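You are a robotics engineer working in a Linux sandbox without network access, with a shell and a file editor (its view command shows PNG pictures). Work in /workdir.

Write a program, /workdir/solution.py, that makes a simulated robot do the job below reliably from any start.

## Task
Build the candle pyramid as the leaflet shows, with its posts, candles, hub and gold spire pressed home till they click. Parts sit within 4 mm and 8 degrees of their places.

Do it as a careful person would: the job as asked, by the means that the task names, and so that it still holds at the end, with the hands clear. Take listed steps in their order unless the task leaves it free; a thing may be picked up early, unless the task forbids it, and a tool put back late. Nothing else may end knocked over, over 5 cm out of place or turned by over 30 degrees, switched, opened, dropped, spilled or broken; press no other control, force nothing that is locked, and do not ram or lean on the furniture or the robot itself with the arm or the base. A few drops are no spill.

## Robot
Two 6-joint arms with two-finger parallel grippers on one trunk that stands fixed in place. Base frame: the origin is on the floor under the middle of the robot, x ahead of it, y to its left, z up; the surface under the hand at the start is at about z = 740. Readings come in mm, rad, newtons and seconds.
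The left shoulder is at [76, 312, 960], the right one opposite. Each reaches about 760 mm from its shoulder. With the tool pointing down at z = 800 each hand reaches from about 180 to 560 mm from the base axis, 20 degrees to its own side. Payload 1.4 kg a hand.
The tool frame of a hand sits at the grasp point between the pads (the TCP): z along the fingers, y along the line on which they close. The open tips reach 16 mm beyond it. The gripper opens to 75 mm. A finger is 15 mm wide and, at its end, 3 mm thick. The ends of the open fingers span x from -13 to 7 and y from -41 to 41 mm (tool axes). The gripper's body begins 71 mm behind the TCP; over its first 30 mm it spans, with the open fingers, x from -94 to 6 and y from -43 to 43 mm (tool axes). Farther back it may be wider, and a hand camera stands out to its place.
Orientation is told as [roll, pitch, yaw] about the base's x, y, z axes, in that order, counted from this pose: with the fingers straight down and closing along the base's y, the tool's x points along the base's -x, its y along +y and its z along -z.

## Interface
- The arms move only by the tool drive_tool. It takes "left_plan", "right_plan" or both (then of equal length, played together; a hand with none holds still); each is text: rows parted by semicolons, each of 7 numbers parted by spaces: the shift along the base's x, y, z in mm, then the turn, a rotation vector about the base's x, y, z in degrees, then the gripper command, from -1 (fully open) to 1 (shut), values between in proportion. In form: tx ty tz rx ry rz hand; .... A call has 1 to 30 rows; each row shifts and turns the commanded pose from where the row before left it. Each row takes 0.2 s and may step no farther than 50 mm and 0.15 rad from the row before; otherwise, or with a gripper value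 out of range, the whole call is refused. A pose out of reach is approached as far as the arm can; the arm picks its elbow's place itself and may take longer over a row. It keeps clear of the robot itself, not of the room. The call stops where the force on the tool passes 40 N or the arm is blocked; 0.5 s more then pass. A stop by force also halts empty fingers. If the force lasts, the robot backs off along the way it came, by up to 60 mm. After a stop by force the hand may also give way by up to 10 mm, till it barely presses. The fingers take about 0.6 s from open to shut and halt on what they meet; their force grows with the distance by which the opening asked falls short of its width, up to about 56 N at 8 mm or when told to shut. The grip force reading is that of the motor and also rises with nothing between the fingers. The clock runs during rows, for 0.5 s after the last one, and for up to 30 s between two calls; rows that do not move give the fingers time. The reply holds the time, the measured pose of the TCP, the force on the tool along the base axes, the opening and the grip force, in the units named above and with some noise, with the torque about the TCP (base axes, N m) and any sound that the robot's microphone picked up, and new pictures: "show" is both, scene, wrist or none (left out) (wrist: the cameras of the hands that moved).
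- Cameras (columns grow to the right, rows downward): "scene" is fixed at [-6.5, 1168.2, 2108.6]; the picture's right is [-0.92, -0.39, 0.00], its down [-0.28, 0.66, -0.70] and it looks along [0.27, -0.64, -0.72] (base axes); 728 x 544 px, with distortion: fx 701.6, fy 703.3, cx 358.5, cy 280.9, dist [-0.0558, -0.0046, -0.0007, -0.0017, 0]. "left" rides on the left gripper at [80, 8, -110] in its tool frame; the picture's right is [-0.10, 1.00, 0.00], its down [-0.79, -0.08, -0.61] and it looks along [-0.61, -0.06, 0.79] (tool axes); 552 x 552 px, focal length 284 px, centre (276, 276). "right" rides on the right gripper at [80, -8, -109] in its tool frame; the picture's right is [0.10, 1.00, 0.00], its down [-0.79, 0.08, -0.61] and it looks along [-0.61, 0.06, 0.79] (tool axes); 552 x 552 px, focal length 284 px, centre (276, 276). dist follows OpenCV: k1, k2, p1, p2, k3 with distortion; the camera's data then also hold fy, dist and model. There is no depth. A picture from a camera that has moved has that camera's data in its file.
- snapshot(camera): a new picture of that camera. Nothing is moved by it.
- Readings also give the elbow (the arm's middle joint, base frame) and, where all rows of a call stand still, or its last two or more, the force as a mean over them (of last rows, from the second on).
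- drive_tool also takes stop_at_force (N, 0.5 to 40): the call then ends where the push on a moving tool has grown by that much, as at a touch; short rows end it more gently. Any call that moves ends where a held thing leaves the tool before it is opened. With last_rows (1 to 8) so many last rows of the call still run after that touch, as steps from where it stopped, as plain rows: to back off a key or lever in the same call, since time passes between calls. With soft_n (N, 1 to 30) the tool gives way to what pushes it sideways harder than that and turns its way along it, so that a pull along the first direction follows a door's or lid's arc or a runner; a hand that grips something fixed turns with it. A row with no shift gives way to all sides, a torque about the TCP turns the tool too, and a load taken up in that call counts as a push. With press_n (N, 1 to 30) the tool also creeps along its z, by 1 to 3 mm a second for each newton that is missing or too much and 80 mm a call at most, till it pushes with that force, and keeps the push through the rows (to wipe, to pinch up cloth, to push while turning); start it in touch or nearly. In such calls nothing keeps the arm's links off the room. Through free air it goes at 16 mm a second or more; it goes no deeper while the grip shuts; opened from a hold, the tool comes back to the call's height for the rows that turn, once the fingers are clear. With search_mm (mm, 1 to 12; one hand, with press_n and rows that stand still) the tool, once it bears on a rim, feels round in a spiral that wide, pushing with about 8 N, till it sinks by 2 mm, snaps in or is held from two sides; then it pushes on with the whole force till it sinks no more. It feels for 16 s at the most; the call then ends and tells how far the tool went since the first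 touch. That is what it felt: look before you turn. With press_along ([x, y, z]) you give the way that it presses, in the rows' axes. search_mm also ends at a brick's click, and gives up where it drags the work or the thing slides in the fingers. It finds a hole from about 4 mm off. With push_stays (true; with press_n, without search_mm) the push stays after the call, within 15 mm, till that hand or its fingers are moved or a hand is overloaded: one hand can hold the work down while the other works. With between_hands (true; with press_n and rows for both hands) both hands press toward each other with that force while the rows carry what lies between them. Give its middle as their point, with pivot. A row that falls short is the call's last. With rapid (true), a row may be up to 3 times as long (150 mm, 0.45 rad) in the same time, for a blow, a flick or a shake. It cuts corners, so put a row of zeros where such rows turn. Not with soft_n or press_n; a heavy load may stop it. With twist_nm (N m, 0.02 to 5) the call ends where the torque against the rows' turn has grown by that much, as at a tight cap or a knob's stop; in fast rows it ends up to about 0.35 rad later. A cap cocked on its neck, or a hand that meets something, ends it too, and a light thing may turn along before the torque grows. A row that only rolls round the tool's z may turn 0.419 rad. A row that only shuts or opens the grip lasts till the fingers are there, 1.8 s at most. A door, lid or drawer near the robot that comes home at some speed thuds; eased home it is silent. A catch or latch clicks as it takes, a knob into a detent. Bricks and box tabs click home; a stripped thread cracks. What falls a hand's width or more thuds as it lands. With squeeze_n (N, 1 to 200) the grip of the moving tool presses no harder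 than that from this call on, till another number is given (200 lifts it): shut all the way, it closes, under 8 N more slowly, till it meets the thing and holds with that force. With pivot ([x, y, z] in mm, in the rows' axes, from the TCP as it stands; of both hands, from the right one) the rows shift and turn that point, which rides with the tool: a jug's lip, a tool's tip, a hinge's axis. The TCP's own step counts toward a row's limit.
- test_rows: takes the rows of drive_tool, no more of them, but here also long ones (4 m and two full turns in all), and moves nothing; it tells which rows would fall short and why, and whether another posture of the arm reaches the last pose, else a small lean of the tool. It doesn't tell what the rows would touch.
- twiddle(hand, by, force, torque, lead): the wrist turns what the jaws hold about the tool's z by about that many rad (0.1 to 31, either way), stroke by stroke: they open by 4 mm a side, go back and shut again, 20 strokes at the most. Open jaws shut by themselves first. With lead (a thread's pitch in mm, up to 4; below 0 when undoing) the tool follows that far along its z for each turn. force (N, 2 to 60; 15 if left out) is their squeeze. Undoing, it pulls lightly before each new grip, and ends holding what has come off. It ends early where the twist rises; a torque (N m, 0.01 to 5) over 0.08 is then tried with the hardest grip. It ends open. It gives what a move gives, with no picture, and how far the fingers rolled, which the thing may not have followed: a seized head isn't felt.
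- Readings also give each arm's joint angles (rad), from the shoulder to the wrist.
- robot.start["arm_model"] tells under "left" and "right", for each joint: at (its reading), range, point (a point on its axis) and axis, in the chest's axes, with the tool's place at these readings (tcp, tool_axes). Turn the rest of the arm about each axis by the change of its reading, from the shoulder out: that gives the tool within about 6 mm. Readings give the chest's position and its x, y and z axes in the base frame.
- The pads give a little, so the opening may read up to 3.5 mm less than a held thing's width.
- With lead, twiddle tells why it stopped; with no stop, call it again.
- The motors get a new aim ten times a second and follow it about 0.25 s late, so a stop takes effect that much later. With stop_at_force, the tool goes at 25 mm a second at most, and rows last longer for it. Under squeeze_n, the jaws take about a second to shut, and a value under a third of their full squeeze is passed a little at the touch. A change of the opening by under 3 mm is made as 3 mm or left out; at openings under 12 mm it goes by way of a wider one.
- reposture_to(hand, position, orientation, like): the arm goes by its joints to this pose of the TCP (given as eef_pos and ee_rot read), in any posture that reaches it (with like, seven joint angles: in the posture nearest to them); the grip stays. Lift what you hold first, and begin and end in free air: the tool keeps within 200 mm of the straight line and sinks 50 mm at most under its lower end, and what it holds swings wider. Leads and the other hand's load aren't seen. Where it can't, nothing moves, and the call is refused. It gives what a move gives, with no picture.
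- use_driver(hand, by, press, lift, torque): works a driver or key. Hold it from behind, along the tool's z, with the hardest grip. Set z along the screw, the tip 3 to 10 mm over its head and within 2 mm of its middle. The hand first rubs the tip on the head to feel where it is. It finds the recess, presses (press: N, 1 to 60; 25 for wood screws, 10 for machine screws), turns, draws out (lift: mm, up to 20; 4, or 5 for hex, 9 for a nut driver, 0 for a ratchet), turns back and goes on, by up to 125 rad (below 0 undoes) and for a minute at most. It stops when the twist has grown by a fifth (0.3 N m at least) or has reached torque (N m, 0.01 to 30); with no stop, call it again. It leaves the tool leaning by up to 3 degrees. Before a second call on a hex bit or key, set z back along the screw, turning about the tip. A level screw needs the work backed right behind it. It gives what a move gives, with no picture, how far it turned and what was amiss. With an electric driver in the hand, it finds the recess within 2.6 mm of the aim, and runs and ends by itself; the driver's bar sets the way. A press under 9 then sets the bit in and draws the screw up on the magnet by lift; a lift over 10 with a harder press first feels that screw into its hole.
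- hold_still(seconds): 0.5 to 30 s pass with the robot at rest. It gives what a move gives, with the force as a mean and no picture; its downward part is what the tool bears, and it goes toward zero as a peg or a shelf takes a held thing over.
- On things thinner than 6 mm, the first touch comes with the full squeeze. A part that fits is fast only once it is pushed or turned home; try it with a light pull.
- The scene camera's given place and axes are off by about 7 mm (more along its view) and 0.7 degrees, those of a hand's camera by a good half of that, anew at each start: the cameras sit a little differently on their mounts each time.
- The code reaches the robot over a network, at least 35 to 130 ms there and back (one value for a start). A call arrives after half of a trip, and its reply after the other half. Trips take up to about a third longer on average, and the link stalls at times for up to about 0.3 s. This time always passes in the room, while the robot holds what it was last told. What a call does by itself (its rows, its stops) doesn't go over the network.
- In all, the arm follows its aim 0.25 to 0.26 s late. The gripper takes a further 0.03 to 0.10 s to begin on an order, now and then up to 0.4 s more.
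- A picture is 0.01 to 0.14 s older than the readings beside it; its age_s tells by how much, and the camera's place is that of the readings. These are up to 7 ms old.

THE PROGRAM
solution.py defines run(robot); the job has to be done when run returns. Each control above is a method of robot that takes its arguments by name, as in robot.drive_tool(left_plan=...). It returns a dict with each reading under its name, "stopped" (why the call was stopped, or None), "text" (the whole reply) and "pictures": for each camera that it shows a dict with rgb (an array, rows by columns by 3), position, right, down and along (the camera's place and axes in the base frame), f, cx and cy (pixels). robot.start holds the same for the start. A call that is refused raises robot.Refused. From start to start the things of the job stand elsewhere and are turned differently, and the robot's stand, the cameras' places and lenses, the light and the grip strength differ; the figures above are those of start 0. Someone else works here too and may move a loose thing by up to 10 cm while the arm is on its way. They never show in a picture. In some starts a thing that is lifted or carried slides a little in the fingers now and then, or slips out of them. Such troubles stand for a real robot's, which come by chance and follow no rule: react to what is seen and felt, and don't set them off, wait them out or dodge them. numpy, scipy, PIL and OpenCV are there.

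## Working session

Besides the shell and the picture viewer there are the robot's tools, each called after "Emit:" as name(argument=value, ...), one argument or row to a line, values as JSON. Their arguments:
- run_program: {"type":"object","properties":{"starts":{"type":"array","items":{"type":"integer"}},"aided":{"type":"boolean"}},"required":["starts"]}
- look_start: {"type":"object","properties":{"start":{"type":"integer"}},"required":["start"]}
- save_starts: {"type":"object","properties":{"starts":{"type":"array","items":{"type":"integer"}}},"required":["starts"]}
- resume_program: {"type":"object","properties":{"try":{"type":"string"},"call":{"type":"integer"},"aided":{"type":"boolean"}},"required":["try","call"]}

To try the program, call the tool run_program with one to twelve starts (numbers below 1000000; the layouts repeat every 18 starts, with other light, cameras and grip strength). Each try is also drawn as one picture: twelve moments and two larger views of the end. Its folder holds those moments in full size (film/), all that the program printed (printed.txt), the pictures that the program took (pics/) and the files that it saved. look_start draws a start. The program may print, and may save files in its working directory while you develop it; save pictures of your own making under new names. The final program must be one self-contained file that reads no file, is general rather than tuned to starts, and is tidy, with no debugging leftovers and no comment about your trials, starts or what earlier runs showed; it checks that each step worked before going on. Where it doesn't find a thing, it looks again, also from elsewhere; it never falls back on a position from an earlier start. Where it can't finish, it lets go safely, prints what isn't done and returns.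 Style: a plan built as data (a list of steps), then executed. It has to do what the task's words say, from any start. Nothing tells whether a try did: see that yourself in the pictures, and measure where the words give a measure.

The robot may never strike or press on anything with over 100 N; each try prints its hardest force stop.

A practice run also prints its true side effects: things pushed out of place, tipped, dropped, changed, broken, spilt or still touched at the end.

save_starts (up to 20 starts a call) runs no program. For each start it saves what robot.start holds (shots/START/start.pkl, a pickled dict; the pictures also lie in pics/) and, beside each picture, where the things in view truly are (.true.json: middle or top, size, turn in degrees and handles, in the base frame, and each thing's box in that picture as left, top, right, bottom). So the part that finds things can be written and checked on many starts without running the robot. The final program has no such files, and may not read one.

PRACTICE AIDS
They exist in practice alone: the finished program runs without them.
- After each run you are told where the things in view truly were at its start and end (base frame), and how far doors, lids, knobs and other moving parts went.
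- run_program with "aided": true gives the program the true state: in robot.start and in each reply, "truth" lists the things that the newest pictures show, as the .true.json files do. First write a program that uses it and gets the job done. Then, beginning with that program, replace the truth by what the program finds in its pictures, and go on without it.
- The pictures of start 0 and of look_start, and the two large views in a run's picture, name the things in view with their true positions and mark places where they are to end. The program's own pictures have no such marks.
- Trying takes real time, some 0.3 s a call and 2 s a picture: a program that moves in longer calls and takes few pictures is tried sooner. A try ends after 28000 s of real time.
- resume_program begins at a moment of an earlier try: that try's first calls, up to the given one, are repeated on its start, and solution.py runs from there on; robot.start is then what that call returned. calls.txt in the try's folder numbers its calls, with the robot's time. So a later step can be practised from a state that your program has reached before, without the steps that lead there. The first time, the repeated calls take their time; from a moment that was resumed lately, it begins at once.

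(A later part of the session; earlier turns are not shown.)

```bash
cd /workdir && cat src/30_view.py src/40_arm.py src/50_world.py
```

```text
# ---------------------------------------------------------------- pictures

def colour_space(rgb, cloth):
    """Redness, yellowness and brightness, each as a logarithm and relative to the table cloth."""
    r, g, b = np.moveaxis(np.log((rgb + 10.0) / (cloth + 10.0), dtype=np.float32), -1, 0)
    return np.stack([r - g, g - b, (r + 2 * g + b) / 4], -1)


def likeness(colours, material):
    """The density of these colours on things of that material."""
    total = 0.0
    for weight, mean, width in COLOURS[material]:
        z = (colours - np.float32(mean)) / np.float32(width)
        total = total + float(weight / np.prod(width) / 14) * (1 + np.einsum("...i,...i", z, z) / 6) ** -4.5
    return total


class View:
    """A picture and the lens that took it. The camera's pose is passed in, as it is refined."""

    def __init__(self, picture):
        self.rgb = picture["rgb"].astype(np.float32)
        self.focal = np.array([picture["f"], picture.get("fy", picture["f"])])
        self.centre = np.array([picture["cx"], picture["cy"]]) - 0.5
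        self.bend = picture.get("dist", (0.0, 0.0))[:2]
        self.size = np.array(self.rgb.shape[1::-1])
        u, _, vt = np.linalg.svd(np.c_[picture["right"], picture["down"], picture["along"]])
        self.pose = pose(picture["position"], u @ vt)
        self.cloth = np.array([135.0, 145.0, 150.0], np.float32)
        self.layout = []

    def project(self, points):
        local = (points - self.pose[:3, 3]) @ self.pose[:3, :3]
        flat = local[..., :2] / np.maximum(local[..., 2:], 1.0)
        if self.bend[0]:
            r2 = np.minimum((flat ** 2).sum(-1, keepdims=True), 1.5)
            flat = flat * (1 + self.bend[0] * r2 + self.bend[1] * r2 ** 2)
        return flat * self.focal + self.centre, local[..., 2]

    def inside(self, pixels, margin=2):
        return ((pixels > margin) & (pixels < self.size - 1 - margin)).all(-1)

    def rays(self, pixels):
        flat = (pixels - self.centre) / self.focal
        return np.c_[flat, np.ones(len(flat))] @ self.pose[:3, :3].T

    def sample(self, pixels):
        pixels = pixels.astype(np.float32)
        return cv2.remap(self.rgb, pixels[..., 0], pixels[..., 1], cv2.INTER_CUBIC, borderMode=cv2.BORDER_REPLICATE).clip(0)

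    def arrange(self, solids):
        """Notes where each piece of these (solid, pose) pairs falls in the picture."""
        self.layout = []
        for solid, T in solids:
            pixels, depth = self.project(carry(T, solid.corners))
            low, high = pixels.min(1), pixels.max(1)
            shows = (depth.max(1) > 5) & (high > 0).all(1) & (low < self.size).all(1)
            if shows.any():
                eye = carry(inverse(T), self.pose[:3, 3])
                planes = solid.planes[shows]
                heights = planes[..., :3] @ eye + planes[..., 3]
                normals = planes[..., :3] @ T[:3, :3].T
                self.layout.append((low[shows], high[shows], normals, heights, solid.materials[shows]))
        self.layout = [np.concatenate(column).astype(np.float32) for column in zip(*self.layout)]

    def cast(self, pixels):
        """Depth, material and surface normal of what the model shows at these pixels."""
        rays, eye = self.rays(pixels), self.pose[:3, 3]
        depth = np.where(rays[:, 2] < -1e-3, (TABLE - eye[2]) / np.minimum(rays[:, 2], -1e-3), 1e5)
        spot = eye + rays * depth[:, None]
        on_cloth = (np.abs(spot[:, 0] - 480) < 190) & (np.abs(spot[:, 1]) < 560)
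        material, facing = np.where(on_cloth, CLOTH, ROOM), np.tile(UP, (len(rays), 1))
        if self.layout:
            low, high, normals, heights, materials = self.layout
            u, v = pixels[:, :1], pixels[:, 1:]
            ray, piece = np.nonzero((u > low[:, 0]) & (u < high[:, 0]) & (v > low[:, 1]) & (v < high[:, 1]))
            slope = np.einsum("nkj,nj->nk", normals[piece], rays[ray].astype(np.float32))
            crossing = -heights[piece] / np.where(np.abs(slope) < 1e-7, 1e-7, slope)
            fronts = np.where(slope <= -1e-7, crossing, 0)
            enter, leave = fronts.max(1), np.where(slope > -1e-7, crossing, np.inf).min(1)
            hits = np.flatnonzero((enter < leave) & (enter < depth[ray]))
            hits = hits[np.argsort(-enter[hits])]
            depth[ray[hits]], material[ray[hits]] = enter[hits], materials[piece[hits]]
            facing[ray[hits]] = normals[piece[hits], fronts[hits].argmax(1)]
        return depth, material, facing

    def balance(self):
        """Takes the cloth's colour from where the model shows bare table."""
        grid = np.mgrid[8:self.size[0] - 8:14, 8:self.size[1] - 8:14].reshape(2, -1).T
        colours = self.rgb[grid[:, 1], grid[:, 0]][self.cast(grid.astype(float))[1] == CLOTH]
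        colours = colours[(colours[:, 2] > 0.92 * colours[:, 0]) & (colours[:, 1] > 70) & (colours[:, 2] < 235)]
        if len(colours) > 20:
            self.cloth = np.median(colours, 0)

    def outline(self, solid, T):
        """The solid's visible edge points, their pixels and normals, and the materials on both sides."""
        points, tangents = solid.edges(carry(inverse(T), self.pose[:3, 3]))
        points, tangents = carry(T, points), tangents @ T[:3, :3].T
        pixels, depth = self.project(points)
        along = self.project(points + tangents)[0] - pixels
        keep = self.inside(pixels, 4) & (depth > 20) & (np.linalg.norm(along, axis=1) * depth > 0.2 * self.focal[0])
        keep = np.flatnonzero(keep)
        keep = keep[np.unique((pixels[keep] // 2.5) @ (1, 1000), return_index=True)[1]]
        points, pixels, depth, normals = points[keep], pixels[keep], depth[keep], unit(along[keep])[:, ::-1] * (1, -1)
        near, material, facing = self.cast(np.vstack([pixels + k * normals for k in (-0.6, 0.6, -2.2, 2.2)]))
        near, material, facing = near.reshape(4, -1), material.reshape(4, -1), facing.reshape(4, -1, 3)
        shows, plain = material[0] != material[1], material[:2] == material[2:]
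        if solid.angular:
            shows |= (facing[0] * facing[1]).sum(1) < 0.5
            plain &= (facing[:2] * facing[2:]).sum(2) > 0.7
        keep = shows & plain.all(0) & (np.abs(near[:2].min(0) - depth) < 2.5 + 0.012 * depth)
        return points[keep], pixels[keep], normals[keep], material[:2, keep].T

    def edge_scores(self, pixels, normals, materials, reach):
        """How much each spot along each normal, in half pixels, looks like the expected edge."""
        offsets = np.arange(-reach - 3, reach + 3.1, 0.5)
        line = pixels[:, None] + offsets[:, None] * normals[:, None]
        aside = 0.7 * normals[:, None, ::-1] * (1, -1)
        rgb = (self.sample(line + aside) + self.sample(line - aside)) / 2
        colours = colour_space(rgb, self.cloth)
        like = np.empty((2,) + colours.shape[:2], np.float32)
        for side in (0, 1):
            for material in np.unique(materials[:, side]):
                rows = materials[:, side] == material
                like[side, rows] = likeness(colours[rows], material)
        share = like / (like + like[::-1] * (materials[:, :1] != materials[:, 1:]) + 0.01)
        count = len(offsets) - 12
        before = sum(share[0, :, k:k + count] for k in (0, 1, 2, 3)) / 4
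        after = sum(share[1, :, k:k + count] for k in (9, 10, 11, 12)) / 4
        step = np.linalg.norm(rgb[:, 2:] - rgb[:, :-2], axis=-1)
        left, middle, right = (step[:, k:k + count] for k in (4, 5, 6))
        crest = (middle >= left) & (middle > right)
        exact = offsets[6:-6] + 0.25 * (right - left) / np.maximum(2 * middle - left - right, 1e-3) * crest
        return exact, crest * before * after * middle / (middle + 10)

    def edge_jacobian(self, points, normals):
        """Pixels that each edge point goes along its normal for a mm along each base axis."""
        local = (points - self.pose[:3, 3]) @ self.pose[:3, :3]
        scaled = normals * self.focal / local[:, 2:]
        return np.c_[scaled, -(scaled * local[:, :2]).sum(1) / local[:, 2]] @ self.pose[:3, :3].T


def pick_edges(offsets, scores, expected, spread):
    """For each line the likeliest edge near the expected offset, and how far to trust it."""
    odds = scores / (1 + ((offsets - expected[:, None]) / spread[:, None]) ** 2 / 3) ** 2
    best = odds.argmax(1)
    rows = np.arange(len(best))
    return offsets[rows, best], odds[rows, best] / (odds.sum(1) + 0.08)



# ---------------------------------------------------------------- arms

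JOINTS = [0, 1, 3, 4, 5, 6]
UPRIGHT = np.array([0, 0, 90, 0, 90, 0]) * DEG
STIFFNESS = np.array([80, 80, 80, 14, 10, 10]) * 1e3            # N mm per rad
TRAIL = np.array([[4, 17, 13, 8, 9, 8], [-4, -12, -10, -13, -9, -8]]) * 1e-3   # reading less command, going down and up
OPENING = 75.0
DRIFT = np.repeat([0.8, 0.2 * DEG], 3)
ARM_ERRORS = np.concatenate([DRIFT, [0.012] * 6, [0.06] * 3, [7] * 3, [0.01] * 3, [0.002] * 6])


class Arm:
    """An arm's kinematics and readings, and how far its tool truly lies from where it is read.

    That error is a sum of: a drift, joint offsets, turns of the tool about the wrist's axes,
    a shift and a turn in the base frame, and the play in each joint.
    """

    def __init__(self, name, start):
        model, chest = start["arm_model"][name], np.array(start["chest position"])
        self.name = name
        self.zero, self.limits = np.array(model["at"])[JOINTS], np.array(model["range"])[JOINTS]
        self.pivots, self.axes = np.array(model["point"])[JOINTS] + chest, unit(np.array(model["axis"])[JOINTS])
        u, _, vt = np.linalg.svd(np.array(model["tool_axes"]).T)
        self.zero_tool = pose(model["tcp"] + chest, u @ vt)
        tool, jacobian, (foot, shoulder, elbow, wrist, swivel, roll) = self.forward(UPRIGHT)
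        self.signs = np.sign(jacobian[3:].sum(0))
        self.foot, self.shoulder = foot[:2], complex(shoulder[0] - foot[0], shoulder[2])
        self.upper, self.fore = complex(*(elbow - shoulder)[::2]), complex(*(wrist - elbow)[::2])
        self.link = swivel[0] - wrist[0]
        self.hand = carry(inverse(tool), (swivel[0], roll[1], roll[2]))
        self.errors, self.states = np.zeros(len(ARM_ERRORS)), None
        self.play, self.trail = np.zeros(6), TRAIL.copy()
        self.opening, self.load = OPENING, None
        self.read = self.angles = None
        self.take(start)
        self.command = self.angles - self.trail.mean(0)

    def forward(self, angles):
        """The tool's pose, its Jacobian and the joints' places."""
        T, pivots, axes = np.eye(4), [], []
        for pivot, axis, angle in zip(self.pivots, self.axes, angles - self.zero):
            pivots.append(carry(T, pivot))
            axes.append(T[:3, :3] @ axis)
            R = turn(axis * angle)
            T = T @ pose(pivot - R @ pivot, R)
        T = T @ self.zero_tool
        return T, np.vstack([np.cross(axes, T[:3, 3] - pivots).T, np.transpose(axes)]), pivots

    def solve(self, T):
        """Joint angles for one or many tool poses; the elbow is straight where they are too far."""
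        x, z = T[..., :3, 0], T[..., :3, 2]
        centre = T[..., :3, 3] + T[..., :3, :3] @ self.hand
        out = centre[..., 0] - self.foot[0] + 1j * (centre[..., 1] - self.foot[1])
        along, side = ((v[..., 0] + 1j * v[..., 1]) / out * abs(out) for v in (z, x))
        link = along.real + 1j * z[..., 2]
        link = link / np.maximum(abs(link), 1e-9)
        reach = abs(out) + 1j * centre[..., 2] - self.link * link - self.shoulder
        a, b = abs(self.upper), abs(self.fore)
        bend = np.arccos(np.clip((abs(reach) ** 2 - a * a - b * b) / (2 * a * b), -1, 1))
        upper = np.angle(reach) - np.angle(a + b * np.exp(-1j * bend))
        shoulder = np.angle(self.upper) - upper
        elbow = np.angle(self.fore) - (upper - bend) - shoulder
        swivel = np.arcsin(np.clip(along.imag, -1, 1))
        level = (side.real + 1j * x[..., 2]) / link
        roll = np.arctan2(side.imag * np.cos(swivel) - level.real * np.sin(swivel), -level.imag)
        wrist = wrap(-np.angle(link) - shoulder - elbow)
        return UPRIGHT + self.signs * np.stack([np.angle(out), shoulder, elbow, wrist, swivel, roll], -1)

    def slack(self, angles):
        """How far the nearest joint is from its stop, or the elbow from being too straight to steer."""
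        stops = np.minimum(angles - self.limits[:, 0], self.limits[:, 1] - angles).min(-1)
        return np.minimum(stops, (angles[..., 2] - 0.75) / 2)

    def take(self, reply):
        """Notes the readings, and returns how far the joints have moved."""
        roll, pitch, yaw = reply[self.name + "_ee_rot"]
        self.read = tool_at(reply[self.name + "_eef_pos"], pitch, yaw, roll)
        self.gap = reply[self.name + "_finger_gap"]
        self.force = np.array(reply.get(self.name + "_mean force", reply[self.name + "_ft_force"]))
        angles = self.solve(self.read)
        change = angles - (angles if self.angles is None else self.angles)
        self.angles, self.play = angles, np.clip(self.play + change * (abs(change) > 0.002) / 0.005, -1, 1)
        self.effects = self.error_effects(angles)
        return np.linalg.norm(change)

    def error_effects(self, angles):
        jacobian = self.forward(angles)[1]
        turns = np.vstack([np.zeros((3, 3)), jacobian[3:, 3:]])
        return np.hstack([np.eye(6), jacobian, turns, np.eye(6), jacobian * self.play])

    def pose(self):
        return moved(self.read, self.effects @ self.errors)

    def twist(self, size):
        H = np.zeros((6, size))
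        H[:, self.states] = adjoint(pose(self.pose()[:3, 3])) @ self.effects
        return H

    def angles_for(self, T):
        """The joint readings at which the tool truly has this pose."""
        angles = self.solve(moved(T, -self.effects @ self.errors))
        for _ in range(2):
            angles = self.solve(moved(T, -self.error_effects(angles) @ self.errors))
        return angles

    def pose_at(self, angles):
        return moved(self.forward(angles)[0], self.error_effects(angles) @ self.errors)



# ---------------------------------------------------------------- what is known of the world

def spread(shift, tilt, height=None, spin=None):
    """Standard deviations of a pose: mm sideways and in height, degrees of tilt and of spin."""
    return np.array([shift, shift, shift if height is None else height,
                     tilt * DEG, tilt * DEG, (tilt if spin is None else spin) * DEG])


JITTER = spread(0.15, 0.15)         # by how much one picture misjudges a part, however many edges it shows
EDGE_NOISE, SIZE_NOISE = 0.6, 0.7   # pixels: of one edge point, and of a part's apparent size


class Body:
    """A solid with a pose on its parent: an arm, another body, or the room."""

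    def __init__(self, solid, parent=None, local=np.eye(4), kind=None):
        self.solid, self.parent, self.local, self.kind = solid, parent, local, kind
        self.states, self.seat, self.found = None, None, parent is not None

    def pose(self):
        return self.local if self.parent is None else self.parent.pose() @ self.local

    def chain(self):
        """This body and the bodies that it rests on."""
        return [self] + (self.parent.chain() if isinstance(self.parent, Body) else [])

    def twist(self, size):
        """The small motion of this body, about the base frame's origin, for each error in the filter."""
        H = np.zeros((6, size)) if self.parent is None else self.parent.twist(size)
        if self.states is not None:
            T = self.pose()
            H[:, self.states] += adjoint(pose(T[:3, 3], T[:3, :3] @ self.local[:3, :3].T))
        return H


class World:
    """The places of all parts and the errors of the arms and their cameras, with their joint covariance."""

    def __init__(self, start):
        self.covariance = np.zeros((0, 0))
        self.arms = {name: Arm(name, start) for name in HANDS}
        self.bodies, self.kit = [], []
        self.clicks = 0     # how many click fits are home, by their sounds
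        for name, arm in self.arms.items():
            arm.states = self.grow(ARM_ERRORS)
            arm.camera = self.add(Body(None, arm, inverse(arm.read) @ View(start["pictures"][name]).pose))
            self.loosen(arm.camera, spread(3.5, 0.4))
            arm.fingers = [Body(finger, arm) for finger in FINGERS]
            arm.palm = Body(PALM, arm)
        self.take(start)
        for kind in LOOSE:
            thing = self.add(Body(kind.solid, kind=kind))
            self.kit.append(thing)
            for member, local in RACKS.get(kind, ()):
                self.kit.append(self.add(Body(member.solid, thing, local, member)))
                self.loosen(self.kit[-1], spread(0.4, 1.5, 0.3))

    @property
    def parts(self):
        return [body for body in self.kit if body.chain()[-1].found]

    def all(self, kind):
        return [body for body in self.kit if body.kind is kind]

    def family(self, body):
        return [other for other in self.kit if body in other.chain()]

    def grow(self, deviations):
        size = len(self.covariance)
        self.covariance = np.pad(self.covariance, (0, len(deviations)))
        self.covariance[size:, size:] = np.diag(np.square(deviations))
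        return slice(size, len(self.covariance))

    def add(self, body):
        body.states = self.grow(np.zeros(6))
        self.bodies.append(body)
        return body

    def loosen(self, body, deviations, about=None):
        """Makes a body's pose less certain; it may turn about a point of its parent."""
        A = adjoint(pose((0, 0, 0) if about is None else about - body.local[:3, 3]))
        self.covariance[body.states, body.states] += A @ np.diag(deviations ** 2) @ A.T

    def put(self, body, parent, T, deviations, twist=None):
        """The body is now at about the pose T and rides on this parent.

        What was known of its place is forgotten, unless the twist tells with which errors it goes.
        """
        size = len(self.covariance)
        body.parent, body.local, body.found = parent, T if parent is None else inverse(parent.pose()) @ T, True
        link = np.eye(size)
        link[body.states] = 0
        if twist is not None:
            frame = pose(T[:3, 3], T[:3, :3] @ body.local[:3, :3].T)
            link[body.states] = adjoint(inverse(frame)) @ (twist - (0 if parent is None else parent.twist(size)))
        self.covariance = link @ self.covariance @ link.T
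        self.loosen(body, deviations)

    def lose(self, body):
        """Nothing is known of where this body is, but that it was last here."""
        self.put(body, None, body.pose(), np.zeros(6))
        body.found, body.seat = False, None

    def hand_over(self, body, parent, deviations):
        self.put(body, parent, body.pose(), deviations, body.twist(len(self.covariance)))

    def put_as_seen(self, body, T, view):
        """Puts a body on the table where a picture shows it, and so with that camera's errors."""
        ray, follow = T[:3, 3] - view.pose[:3, 3], np.diag([1.0, 1, 1, 0, 0, 1])
        follow[:3, :3] -= np.outer(ray, UP) / ray[2]
        twist = adjoint(pose(T[:3, 3])) @ follow @ adjoint(pose(-T[:3, 3])) @ view.arm.camera.twist(len(self.covariance))
        lies = T[2, 2] < 0.9
        self.put(body, None, T, spread(5, 4 if lies else 0.05, 1 if lies else 0.05, 6), twist)

    def listen(self, reply):
        heard = reply["text"].partition("heard")[2]
        self.clicks += heard.count("snap") + heard.count("click") - heard.count("pop")

    def take(self, reply):
        for arm in self.arms.values():
            way = arm.take(reply)
            if way > 0.003:
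                drift, keep = slice(arm.states.start, arm.states.start + 6), np.exp(-0.02 - way / 0.6)
                arm.errors[:6] *= keep
                self.covariance[drift] *= keep
                self.covariance[:, drift] *= keep
                self.covariance[drift, drift] += np.diag(DRIFT ** 2) * (1 - keep ** 2) * (1 if arm.angles[2] > 0.9 else 25)
            for side, finger in zip((1, -1), arm.fingers):
                finger.local = at(0, side * arm.gap / 2, 0)

    def save(self):
        places = [(body.parent, body.local, body.found) for body in self.bodies]
        return self.covariance.copy(), [arm.errors.copy() for arm in self.arms.values()], places

    def restore(self, saved):
        self.covariance = saved[0].copy()
        for arm, errors in zip(self.arms.values(), saved[1]):
            arm.errors = errors.copy()
        for body, place in zip(self.bodies, saved[2]):
            body.parent, body.local, body.found = place

    def correct(self, change):
        for arm in self.arms.values():
            arm.errors = arm.errors + change[arm.states]
        for body in self.bodies:
            if change[body.states].any():
                body.local = moved(body.local, change[body.states])

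    def arrange(self, view):
        grippers = [body for arm in self.arms.values() for body in arm.fingers + [arm.palm]]
        view.pose = view.arm.camera.pose()
        view.arrange([(body.solid, body.pose()) for body in self.parts + grippers])

    def fit(self, view, bodies):
        """Refines everything by the edges of these bodies in the picture. Returns how well each one matches."""
        size = len(self.covariance)
        total, quality, doubt = np.zeros(size), {}, None
        for narrowing in (1, 0.35, 0.1, 0):
            self.arrange(view)
            view.balance()
            camera = view.arm.camera.twist(size)
            seen, H, lines, jitter = [], [], [], []
            for body in bodies:
                T = body.pose()
                points, pixels, normals, materials = view.outline(body.solid, T)
                if len(points) >= 10:
                    slope = view.edge_jacobian(points, normals)
                    seen.append(body)
                    H.append(adjoint(pose(-T[:3, 3])) @ (body.twist(size) - camera))
                    lines.append((np.c_[slope, np.cross(points - T[:3, 3], slope)], pixels, normals, materials))
                    ray = np.r_[points.mean(0) - view.pose[:3, 3], 0, 0, 0] * SIZE_NOISE / np.linalg.norm(pixels.std(0))
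                    jitter.append(np.diag(JITTER ** 2) + np.outer(ray, ray))
            if not seen:
                return {}
            H = np.vstack(H)
            doubt = H @ self.covariance @ H.T + block_diag(*jitter)
            blocks = [slice(6 * k, 6 * k + 6) for k in range(len(seen))]
            edges = []
            for block, (J, pixels, normals, materials) in zip(blocks, lines):
                blur = np.clip(narrowing * np.sqrt(np.einsum("ni,ij,nj", J, doubt[block, block], J) / len(J)), 0.8, 22)
                edges.append((J, blur, *view.edge_scores(pixels, normals, materials, round(2.5 * blur) + 3 + round(4 * narrowing))))
            shift = np.zeros(len(H))
            for cooling in np.geomspace(1.5, 0.25, 6):
                information, pull = np.zeros_like(doubt), np.zeros(len(H))
                for body, block, (J, blur, offsets, scores) in zip(seen, blocks, edges):
                    width = max(cooling * (blur + 2 * narrowing), EDGE_NOISE)
                    found, trust = pick_edges(offsets, scores, J @ shift[block], np.full(len(J), width))
                    weighted = J.T * trust / width ** 2 / max(1, len(J) / 40) ** 0.5
                    information[block, block], pull[block] = weighted @ J, weighted @ found
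                    quality[body] = trust.mean(), len(J)
                gain = np.linalg.inv(np.eye(len(H)) + information @ doubt)
                step = gain @ (pull + information @ H @ total)
                shift = doubt @ step - H @ total
            change = self.covariance @ H.T @ step - total
            self.correct(change)
            total += change
        spill = self.covariance @ H.T
        self.covariance -= spill @ gain @ information @ spill.T
        self.covariance = (self.covariance + self.covariance.T) / 2
        self.arrange(view)
        return {body: quality[body] for body in seen}
```

```bash
cd /workdir && cat src/55_find.py src/60_sight.py
```

```text
def unexplained(view):
    """At every second pixel, how much likelier its colour is on each material than on what the model shows."""
    rgb = cv2.GaussianBlur(view.rgb, (0, 0), 0.6)[::2, ::2]
    colours = colour_space(rgb, view.cloth)
    pixels = np.mgrid[0:view.size[0]:2, 0:view.size[1]:2].T.astype(float)
    shown = np.hstack([view.cast(row.reshape(-1, 2))[1] for row in np.array_split(pixels, 8)]).reshape(rgb.shape[:2])
    shown[shown == ROOM] = CLOTH
    like = {material: likeness(colours, material) + 0.03 for material in range(CLOTH, GRIPPER + 1)}
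    near = {material: cv2.dilate(np.uint8(shown == material), np.ones((5, 5))) for material in np.unique(shown)}
    known = np.max([like[material] * near[material] for material in near], 0)
    hidden = near.get(GRIPPER, 0)
    return {material: np.float32(np.clip(np.log(like[material] / known), -2, 2) * (1 - hidden)) for material in like}


def candidates(view, gains, solids, rests):
    """Poses on the table at which these (solid, pose) pairs would explain the picture, the best first."""
    eye, layout = view.pose[:3, 3], view.layout
    materials = np.concatenate([solid.materials for solid, _ in solids])
    skin = np.vstack([carry(T, solid.skin[::7]) for solid, T in solids])
    promise = np.max([gains[material] for material in set(materials) - {HOLE, STEEL}], 0)

    def on_table(pixels, height):
        rays = view.rays(pixels)
        return eye + rays * ((TABLE + height - eye[2]) / np.minimum(rays[:, 2:], -0.15))

    height = np.mean([carry(rest, skin)[:, 2].mean() for rest in rests])
    spots = on_table(2.0 * np.argwhere(cv2.erode(promise, np.ones((2, 2))) > 1)[:, ::-1], height)
    spots = spots[(abs(spots[:, 0] - 480) < 290) & (abs(spots[:, 1]) < 620) & (np.linalg.norm(spots - eye, axis=1) < 3 * (eye[2] - TABLE))]
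    cell = max(40, np.ptp(skin, axis=0).max() / 2.5)
    _, members, counts = np.unique(spots[:, :2] // cell, axis=0, return_inverse=True, return_counts=True)
    found = []
    for index in np.flatnonzero(counts >= 5):
        spot = spots[members == index].mean(0)
        for rest in rests:
            T = shifted(rest, np.r_[spot[:2] - carry(rest, skin)[:, :2].mean(0), TABLE])
            pixels, depth = view.project(carry(T, skin))
            if depth.min() < 60:
                continue
            low, high = np.int32(pixels.min(0) // 2 - 5), np.int32(pixels.max(0) // 2 + 6)
            view.arrange([(solid, T @ local) for solid, local in solids])
            grid = np.mgrid[low[0]:high[0], low[1]:high[1]].T
            shown = view.cast(2.0 * grid.reshape(-1, 2))[1].reshape(grid.shape[:2])
            body = np.uint8(shown > CLOTH)
            rim = cv2.dilate(body, np.ones((5, 5))) - cv2.dilate(body, np.ones((3, 3)))
            play = int(0.4 * cell * view.focal[0] / depth.mean()) + 2
            size, corner = tuple(high - low + 2 * play), np.float32([[1, 0, play - low[0]], [0, 1, play - low[1]]])
            layers = [(gains[material], shown == material) for material in np.unique(shown[body > 0])]
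            layers.append((-promise.clip(0) * float(min(2, 0.7 * body.sum() / max(rim.sum(), 1))), rim))
            score = sum(cv2.matchTemplate(cv2.warpAffine(gain, corner, size), np.float32(mask), cv2.TM_CCORR)
                        for gain, mask in layers) / max(body.sum(), 12)
            _, best, _, place = cv2.minMaxLoc(score)
            middle = pixels.mean(0, keepdims=True)
            shift = on_table(middle + 2 * (np.array(place) - play), height) - on_table(middle, height)
            found.append((best, shifted(T, shift[0] * (1, 1, 0))))
    view.layout = layout
    return sorted((pair for pair in found if pair[0] > 0.35), key=lambda pair: -pair[0])


# ---------------------------------------------------------------- seeing

class Trouble(Exception):
    """Something went wrong that a new look, above all at the suspect, and another try may mend."""

    def __init__(self, text, suspect=None):
        super().__init__(text)
        self.suspect = suspect


SEEN, SURE, FOUND = 0.3, 0.45, 0.56     # shares of a model's edges that the picture bears out


def rests(kind, lying=False):
    """The poses in which a thing may rest on the table at the origin."""
    if not lying:
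        yaws = np.arange(-45, 46, 9) if kind in RACKS else np.arange(0, max(kind.period / DEG, 1), 12)
        return [at(0, 0, 0, yaw * DEG) for yaw in (yaws if kind not in (HUB, TURNTABLE) else [0])]
    return []


def alike(kind, T, near):
    """The pose T, turned about its axis to the like one that is nearest to another pose."""
    R = T[:3, :3].T @ near[:3, :3]
    spin = np.arctan2(R[1, 0] - R[0, 1], R[0, 0] + R[1, 1])
    return T @ at(0, 0, 0, spin - (wrap(spin, kind.period) if kind.period else 0))


def merit(quality, bodies):
    """The share of these bodies' edges that matched, and how many edge points show."""
    pairs = np.array([quality[body] for body in bodies if body in quality]).reshape(-1, 2)
    return pairs[:, 0] @ pairs[:, 1] / max(pairs[:, 1].sum(), 1), pairs[:, 1].sum()


class Sight:
    """Keeps the world up to date with the hand cameras' pictures."""

    def __init__(self, robot, world):
        self.robot, self.world = robot, world
        self.quality = {}
        self.spun = None

    def picture(self, arm):
        reply = self.robot.snapshot(camera=arm.name)
        self.world.listen(reply)
        view = View(reply["pictures"][arm.name])
        view.arm = arm
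        return view

    def calibrate(self, arm):
        """Finds from the fingers' edges how the camera sits on its mount."""
        view = self.picture(arm)
        for _ in range(2):
            self.world.fit(view, arm.fingers)

    def refine(self, view):
        """Fits all parts to the picture, without heeding those that do not match it."""
        world = self.world
        saved = world.save()
        self.quality = world.fit(view, world.parts)
        good = [body for body, (share, _) in self.quality.items() if share > SEEN]
        if len(good) < len(self.quality):
            world.restore(saved)
            self.quality.update(world.fit(view, good))

    def look(self, arm, *needed):
        """Takes a picture. What is not where it was is sought in it; the needed things have to show."""
        world, view = self.world, self.picture(arm)
        for body in world.parts:
            if body.parent is None:
                world.loosen(body, spread(0.1, 0, 0, 0.05))
        saved = world.save()
        self.refine(view)
        if self.spun and abs(spin := self.best_spin(view, self.spun, 45 * DEG)) > 3 * DEG:
            local = self.spun.local @ at(0, 0, 0, spin)
            world.restore(saved)
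            self.spun.local = local
            self.refine(view)
        self.spun = None
        for body in [body for body in world.parts if body.parent is None or body in needed]:
            share, count = merit(self.quality, [body])
            if share < SURE and count >= (10 if body in needed else 40):
                self.mend(view, body)
        for body in needed:
            if merit(self.quality, [body])[0] < SEEN:
                raise Trouble(f"the {body.kind.name} does not show where it should", body)
        return view

    def mend(self, view, body):
        """Tries whether a body that matches poorly has slipped a little, or has been moved."""
        world, family = self.world, self.world.family(body)
        saved, before = world.save(), merit(self.quality, family)[0]
        world.loosen(body, spread(6, 0, 0, 4) if body.parent is None else spread(3, 4))
        quality = world.fit(view, family)
        if merit(quality, family)[0] > max(FOUND, before + 0.1):
            self.refine(view)
            return
        world.restore(saved)
        if body.parent is None and before < SEEN:
            if self.locate(view, body, near=body.pose()):
                self.refine(view)

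    def locate(self, view, body, near=None, lying=False):
        """Seeks a thing on the table in this picture, and returns whether it was found."""
        world, family = self.world, self.world.family(body)
        saved, old = world.save(), body.pose()
        solids = [(member.solid, inverse(old) @ member.pose()) for member in family]
        body.found = False
        world.arrange(view)
        view.balance()
        guesses = near is not None and len(family) > 1 and [at(0, 0, 0, heading(old) + k * 9 * DEG) for k in range(-5, 6)]
        tried, best = [], (FOUND, None)
        for _, T in candidates(view, unexplained(view), solids, guesses or rests(body.kind, lying)):
            gaps = [gap_between(T, other) for other in tried]
            if len(tried) == 4 or any(np.linalg.norm(gap * (1, 1, 1, 40, 40, 40)) < 14 for gap in gaps):
                continue
            if near is not None and np.linalg.norm(gap_between(T, near)[:2]) > 140:
                continue
            tried.append(T)
            world.put_as_seen(body, alike(body.kind, T, old), view)
            world.fit(view, family)
            if body.kind in (HUB, TURNTABLE) and len(family) == 1:
                body.local = body.local @ at(0, 0, 0, self.best_spin(view, body, body.kind.period / 2))
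                world.loosen(body, spread(0, 0, 0, 3))
            share, count = merit(world.fit(view, family), family)
            if share > best[0] and count >= 14:
                best = share, world.save()
            world.restore(saved)
        world.restore(best[1] or saved)
        return best[1] is not None

    def match(self, view, bodies):
        """The share of these bodies' edges that the picture shows just where they are thought to be."""
        self.world.arrange(view)
        trusts = [0.0]
        for body in bodies:
            _, pixels, normals, materials = view.outline(body.solid, body.pose())
            if len(pixels):
                offsets, scores = view.edge_scores(pixels, normals, materials, 4)
                trusts += list(pick_edges(offsets, scores, np.zeros(len(pixels)), np.full(len(pixels), 1.5))[1])
        return np.mean(trusts)

    def best_spin(self, view, body, limit):
        """The turn of a body about its axis with which its pegs, slots and load match the picture best."""
        local, family = body.local, self.world.family(body)
        spins, matches = np.arange(-limit, limit + 0.01, 5 * DEG), []
        for spin in spins:
            body.local = local @ at(0, 0, 0, spin)
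            matches.append(self.match(view, family) - 0.01 * abs(spin))
        body.local = local
        self.world.arrange(view)
        return spins[np.argmax(matches)]
```

```bash
cd /workdir && cat src/65_moves.py src/70_grips.py
```

```text
# ---------------------------------------------------------------- moving

RUN_UP = 0.011
FLEX = 0.2                              # mm per newton
GREATEST_LAG = np.array([120, 0.34])    # shift and turn of the tool behind its command, short of counting as blocked


def gripper_points(opening):
    """Points on the fingers and on the rest of the gripper, in the tool's frame."""
    fingers = [finger.skin[::3] + (0, side * opening / 2, 0) for side, finger in zip((1, -1), FINGERS)]
    return np.vstack(fingers), np.vstack([PALM.skin, CAMERA.skin])


class Obstacles:
    """The table, the robot's front and the surfaces of some (solid, pose) pairs."""

    def __init__(self, solids):
        self.tree = cKDTree(np.vstack([carry(T, solid.skin) for solid, T in solids] + [np.zeros((1, 3))]))

    def clearance(self, points, enough=25.0):
        x, _, z = points.T
        front = np.maximum(x - 150, np.minimum(z - 842, x - 112))
        return min(self.tree.query(points, distance_upper_bound=enough)[0].min(), z.min() - TABLE, front.min(), enough)


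def placed(bodies):
    return [(body.solid, body.pose()) for body in bodies]


class Moves:
    """Drives the arms. Friction leaves each joint short of its command, so commands lead by as much."""

    def __init__(self, robot, world):
        self.robot, self.world = robot, world

    def send(self, arm, commands):
        """Plays a list of joint commands, one row each, or more where a step is too long."""
        rows, last, grip = [], arm.forward(arm.command)[0], 1 - 2 * arm.opening / OPENING
        for command in commands:
            T = arm.forward(command)[0]
            step = gap_between(last, T)
            count = int(max(np.linalg.norm(step[:3]) / 48, np.linalg.norm(step[3:]) / 0.145)) + 1
            rows += [" ".join(f"{x:.4f}" for x in (*step[:3] / count, *step[3:] / count / DEG, grip))] * count
            last = T
        for first in range(0, len(rows), 30):
            reply = self.robot.drive_tool(**{arm.name + "_plan": ";".join(rows[first:first + 30])})
            self.world.take(reply)
            self.world.listen(reply)
            if reply["stopped"] or "out of reach" in reply["text"]:
                arm.command = arm.angles
                raise Trouble(f"the {arm.name} arm stopped short")
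        arm.command = commands[-1]

    def glide(self, arm, path, stride=40.0, free=True):
        """Goes through these joint readings. In free air it learns by how much the joints trail."""
        commands, last, run = [arm.command], arm.angles, np.zeros(6)
        for goal in path:
            way = goal - last
            moving = abs(way) > 0.0008
            run = np.where(moving & (way * run < 0), 0, run) + way * moving
            lead = np.where(run > 0, arm.trail[1], arm.trail[0])
            length = np.linalg.norm(gap_between(arm.forward(last)[0], arm.forward(goal)[0])[:3])
            count = int(max(length, 350 * abs(way).max()) / stride) + 1
            for k in range(0 if len(commands) == 1 else 1, count + 1):
                commands.append(np.where(run != 0, last + way * k / count - lead, commands[-1]))
            last = goal
        self.send(arm, commands[1:] + commands[-1:])
        rest = arm.angles - arm.command
        if free and abs(arm.angles - last).max() > 0.08:
            arm.command = arm.angles - lead
            raise Trouble(f"the {arm.name} arm did not get there")
        if free:
            for row, way in enumerate((run < -0.004, run > 0.004)):
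                arm.trail[row] += 0.45 * way * (rest - arm.trail[row])

    def line(self, arm, *goals, stride=15.0, free=True):
        """Goes along straight lines through these true poses of the tool."""
        path, T = [], arm.pose()
        for goal in goals:
            step = gap_between(T, goal)
            count = int(max(np.linalg.norm(step[:3]), 150 * np.linalg.norm(step[3:])) / stride) + 1
            path += [arm.angles_for(moved(T, step * (k + 1) / count)) for k in range(count)]
            T = goal
        if arm.slack(np.array(path)).min() < -0.1:
            raise Trouble(f"the {arm.name} arm does not reach")
        self.glide(arm, path, 1.5 * stride, free)

    def rise(self, arm, height):
        self.line(arm, shifted(arm.pose(), UP * height), free=False)

    def retreat(self, arm, height):
        """Goes up, and as much toward the arm's foot as it has to."""
        inward = np.r_[unit(arm.foot - arm.pose()[:2, 3]), 0]
        goals = [shifted(arm.pose(), height * way) for way in (UP, UP + 0.5 * inward, 0.6 * UP + inward, 0.5 * UP, 0.1 * UP)]
        slacks = [min(arm.slack(arm.angles_for(goal)), 0.05) for goal in goals]
        self.line(arm, goals[np.argmax(slacks)], free=False)

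    def swoop(self, arm, goal, height, free=True):
        """Comes straight down to the goal from a height. Joints that hardly share in that get a run-up before."""
        low, middle, high = (arm.angles_for(shifted(goal, UP * level)) for level in (0, height, height + 6))
        idle = abs(low - middle) < 0.005
        low[idle] = middle[idle] = (0.65 * low + 0.35 * middle)[idle]
        start = middle - np.where(low < middle, -1, 1) * np.maximum(abs(high - middle), RUN_UP)
        lift = [arm.angles_for(shifted(arm.pose(), UP * 0.8 * height))] if arm.pose()[2, 3] < goal[2, 3] + 0.6 * height else []
        self.glide(arm, lift + [start, middle, low], 7.0, free)

    def bear(self, arm, angles, force, point):
        """The command with which the arm, held at these readings, pushes with a force at a point of the tool."""
        T, jacobian, _ = arm.forward(angles)
        torque = jacobian.T @ np.r_[force, np.cross(T[:3, :3] @ point, force)]
        share = np.clip(0.5 + torque / STIFFNESS / (arm.trail[0] - arm.trail[1]), 0, 1)
        give = torque / STIFFNESS
        give /= max(1, *np.linalg.norm((jacobian @ give).reshape(2, 3), axis=1) / GREATEST_LAG)
        return angles + give - share * arm.trail[1] - (1 - share) * arm.trail[0]

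    def ramp(self, arm, *commands):
        """Goes through these commands in small steps, and rests at the last."""
        rows = [arm.command]
        for command in commands:
            rows += list(np.linspace(rows[-1], command, int(abs(command - rows[-1]).max() / 0.025) + 2)[1:])
        self.send(arm, rows[1:] + rows[-1:])

    def push(self, arm, force, point):
        """Presses straight down where the tool is. Something has to bear it."""
        with suppress(Trouble):
            self.ramp(arm, self.bear(arm, arm.angles, -UP * force, point))

    def relax(self, arm):
        """Stops pushing. Under load the readings lie deeper than the tool does."""
        angles = arm.angles_for(shifted(arm.pose(), UP * FLEX * np.clip(arm.force[2] - 2, 0, 25)))
        with suppress(Trouble):
            self.ramp(arm, self.bear(arm, angles, np.zeros(3), np.zeros(3)))

    def coax(self, arm, point, depth):
        """Leans straight down, which slides a part down a chamfer, and then aims that much deeper."""
        lean, drop = (arm.angles_for(shifted(arm.pose(), -UP * way)) for way in (1, depth))
        lean = self.bear(arm, lean, -UP * 3.0, point)
        self.ramp(arm, lean, lean, self.bear(arm, drop, -UP * 0.4, point))

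    def grip(self, arm, opening):
        arm.opening = min(opening, OPENING)
        self.send(arm, [arm.command])

    def travel(self, arm, goal):
        """Goes to a pose by the shortest of some arched ways that keeps clear of everything."""
        world = self.world
        other = world.arms[OTHER_HAND[arm.name]]
        things = [body for body in world.parts if body is not arm.load] + other.fingers + [other.palm]
        obstacles = Obstacles(placed(things) + [(CAMERA, other.pose())])
        cloud = np.vstack(gripper_points(max(arm.opening, arm.gap)))[::2]
        if arm.load:
            cloud = np.vstack([cloud, carry(arm.load.local, arm.load.solid.skin[::3])])
        ends = (arm.pose(), goal)
        room = [obstacles.clearance(carry(T, cloud)) for T in ends]
        farthest = max(LEAFLET, *(beyond(carry(T, cloud)) for T in ends)) + 5

        def arch(T, height):
            inward = np.r_[unit(arm.foot - T[:2, 3]), 0]
            levels = sorted({0, min(height, 70), height})
            return [arm.angles_for(shifted(T, UP * level + inward * 0.7 * max(0, level - 70))) for level in levels]

        def shortfall(path):
            worst = 0.0
            for a, b in zip(path, path[1:]):
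                for angles in np.linspace(a, b, int(abs(b - a).max() / 0.04) + 2)[1:]:
                    T = arm.pose_at(angles)
                    points = carry(T, cloud)
                    need = min(24, *(r - 2 + 0.25 * np.linalg.norm((T - end)[:3, 3]) for r, end in zip(room, ends)))
                    worst = max(worst, need - obstacles.clearance(points), beyond(points) - farthest)
                    if worst > 12:
                        return worst
            return worst

        ups, downs = ([arch(T, height) for height in (0, 35, 70, 120, 180, 240)] for T in ends)
        paths = [np.array(up + down[::-1]) for up in ups for down in downs]
        paths = [path for path in paths if arm.slack(path[1:]).min() > -0.02]
        best = (12, None)
        for path in sorted(paths, key=lambda path: np.linalg.norm(np.diff(path, axis=0), axis=1).sum()):
            best = min(best, (shortfall(path), path), key=lambda pair: pair[0])
            if best[0] <= 0:
                break
        if best[1] is None:
            raise Trouble(f"the {arm.name} arm finds no clear way")
        self.glide(arm, best[1][1:])


LEAFLET = 650.0


def beyond(points):
    """How far the points reach toward the leaflet, which leans back behind the work."""
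    return np.max(points[:, 0] - 0.25 * (points[:, 2] - TABLE) - 2 * np.maximum(abs(points[:, 1] + 100) - 300, 0))


# ---------------------------------------------------------------- choosing grips

PITCHES = np.array([15, 22, 30, 37, 44, 50, 56, 62]) * DEG
LOWEST_CORNER = np.array([6.5, 0.0, 16.0])


@cache
def grips(kind):
    """Tool poses in a part's frame, by hold and pitch and then by heading, and a cost for each."""
    tools, costs = [], []
    for rank, (forward, height) in enumerate(kind.holds):
        for pitch in PITCHES:
            tool = tool_at((forward - 1, 0, height), -pitch) @ pose(-LOWEST_CORNER)
            foot = carry(inverse(tool), -UP * 10) - (80, 0, -110)
            aslant = np.arccos(unit(foot) @ (-0.61, 0, 0.79))
            tools.append([at(0, 0, 0, np.pi * (2 * k / kind.headings + (forward < 0))) @ tool for k in range(kind.headings)])
            costs.append(0.2 * rank + 0.4 * ((pitch - 35 * DEG) / (25 * DEG)) ** 2 + lack(-aslant, -32 * DEG, 12 * DEG))
    return np.array(tools), np.array(costs)


def lack(value, enough, scale):
    return (np.maximum(enough - value, 0) / scale) ** 2


def hover_height(kind, T, tool):
    """How far over its grip the hand has to be for the fingertips to clear the part."""
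    return max(45.0, carry(T, kind.solid.skin)[:, 2].max() - tool[2, 3] + 36)


class Access:
    """The cost for an arm of each grip on a part that has the pose T. Collisions are checked on demand."""

    def __init__(self, arm, kind, T, obstacles, margin, choices=None):
        self.pose, self.obstacles, self.own = T, obstacles, Obstacles([(kind.solid, T)])
        self.grips, costs = choices or grips(kind)
        self.fingers, self.body = gripper_points(min(kind.width + 2 * margin, OPENING))
        error = arm.effects @ arm.errors
        tools = pose(-error[:3]) @ T @ self.grips
        tools[..., :3, :3] = turn(-error[3:]) @ tools[..., :3, :3]
        angles, over = arm.solve(tools), arm.solve(pose(UP * 70) @ tools @ pose(R=turn((0, kind.lean, 0))))
        slack = np.minimum(arm.slack(angles), arm.slack(over) + 0.04)
        self.cost = costs[:, None] + 2 * lack(slack, 0.3, 0.25) + 0.6 * (angles[..., 4] - np.pi / 2) ** 2 + 0.2 * angles[..., 5] ** 2
        self.cost[(slack < 0.06) | (tools[..., 2, 2] > -0.2)] = np.inf
        self.checked = np.zeros(self.cost.shape, bool)

    def check(self, index):
        if self.checked[index]:
            return
        self.checked[index] = True
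        tool = self.pose @ self.grips[index]
        fingers, body = carry(tool, self.fingers), carry(tool, self.body)
        near = self.obstacles.clearance(np.vstack([fingers + UP * lift for lift in (0, 8, 20)]), 8)
        far = near > 0.8 and min(self.own.clearance(body) + 4, *(self.obstacles.clearance(body + UP * lift) for lift in (0, 25, 50)))
        self.cost[index] += np.inf if far < 7 else lack(near, 7, 5) + 2 * lack(far, 22, 14)

    def best(self):
        while True:
            index = np.unravel_index(self.cost.argmin(), self.cost.shape)
            if self.checked[index] or self.cost[index] == np.inf:
                return self.cost[index], self.grips[index]
            self.check(index)


def best_grip(pick, place, period, bound=np.inf):
    """The cost of the cheapest grip that suits both ends, and that grip. From the bound on, a cost counts as endless."""
    rows, headings = pick.cost.shape
    stride = max(1, round(headings * period / (2 * np.pi)))
    while True:
        alike = place.cost.reshape(rows, -1, stride)
        total = pick.cost + np.tile(alike.min(1), headings // stride)
        row, side = np.unravel_index(total.argmin(), total.shape)
        other = alike[row, :, side % stride].argmin() * stride + side % stride
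        if total.min() >= bound:
            return np.inf, None
        if pick.checked[row, side] and place.checked[row, other]:
            return total.min(), pick.grips[row, side]
        place.check((row, other))
        if place.cost[row, other] < np.inf:
            pick.check((row, side))
```

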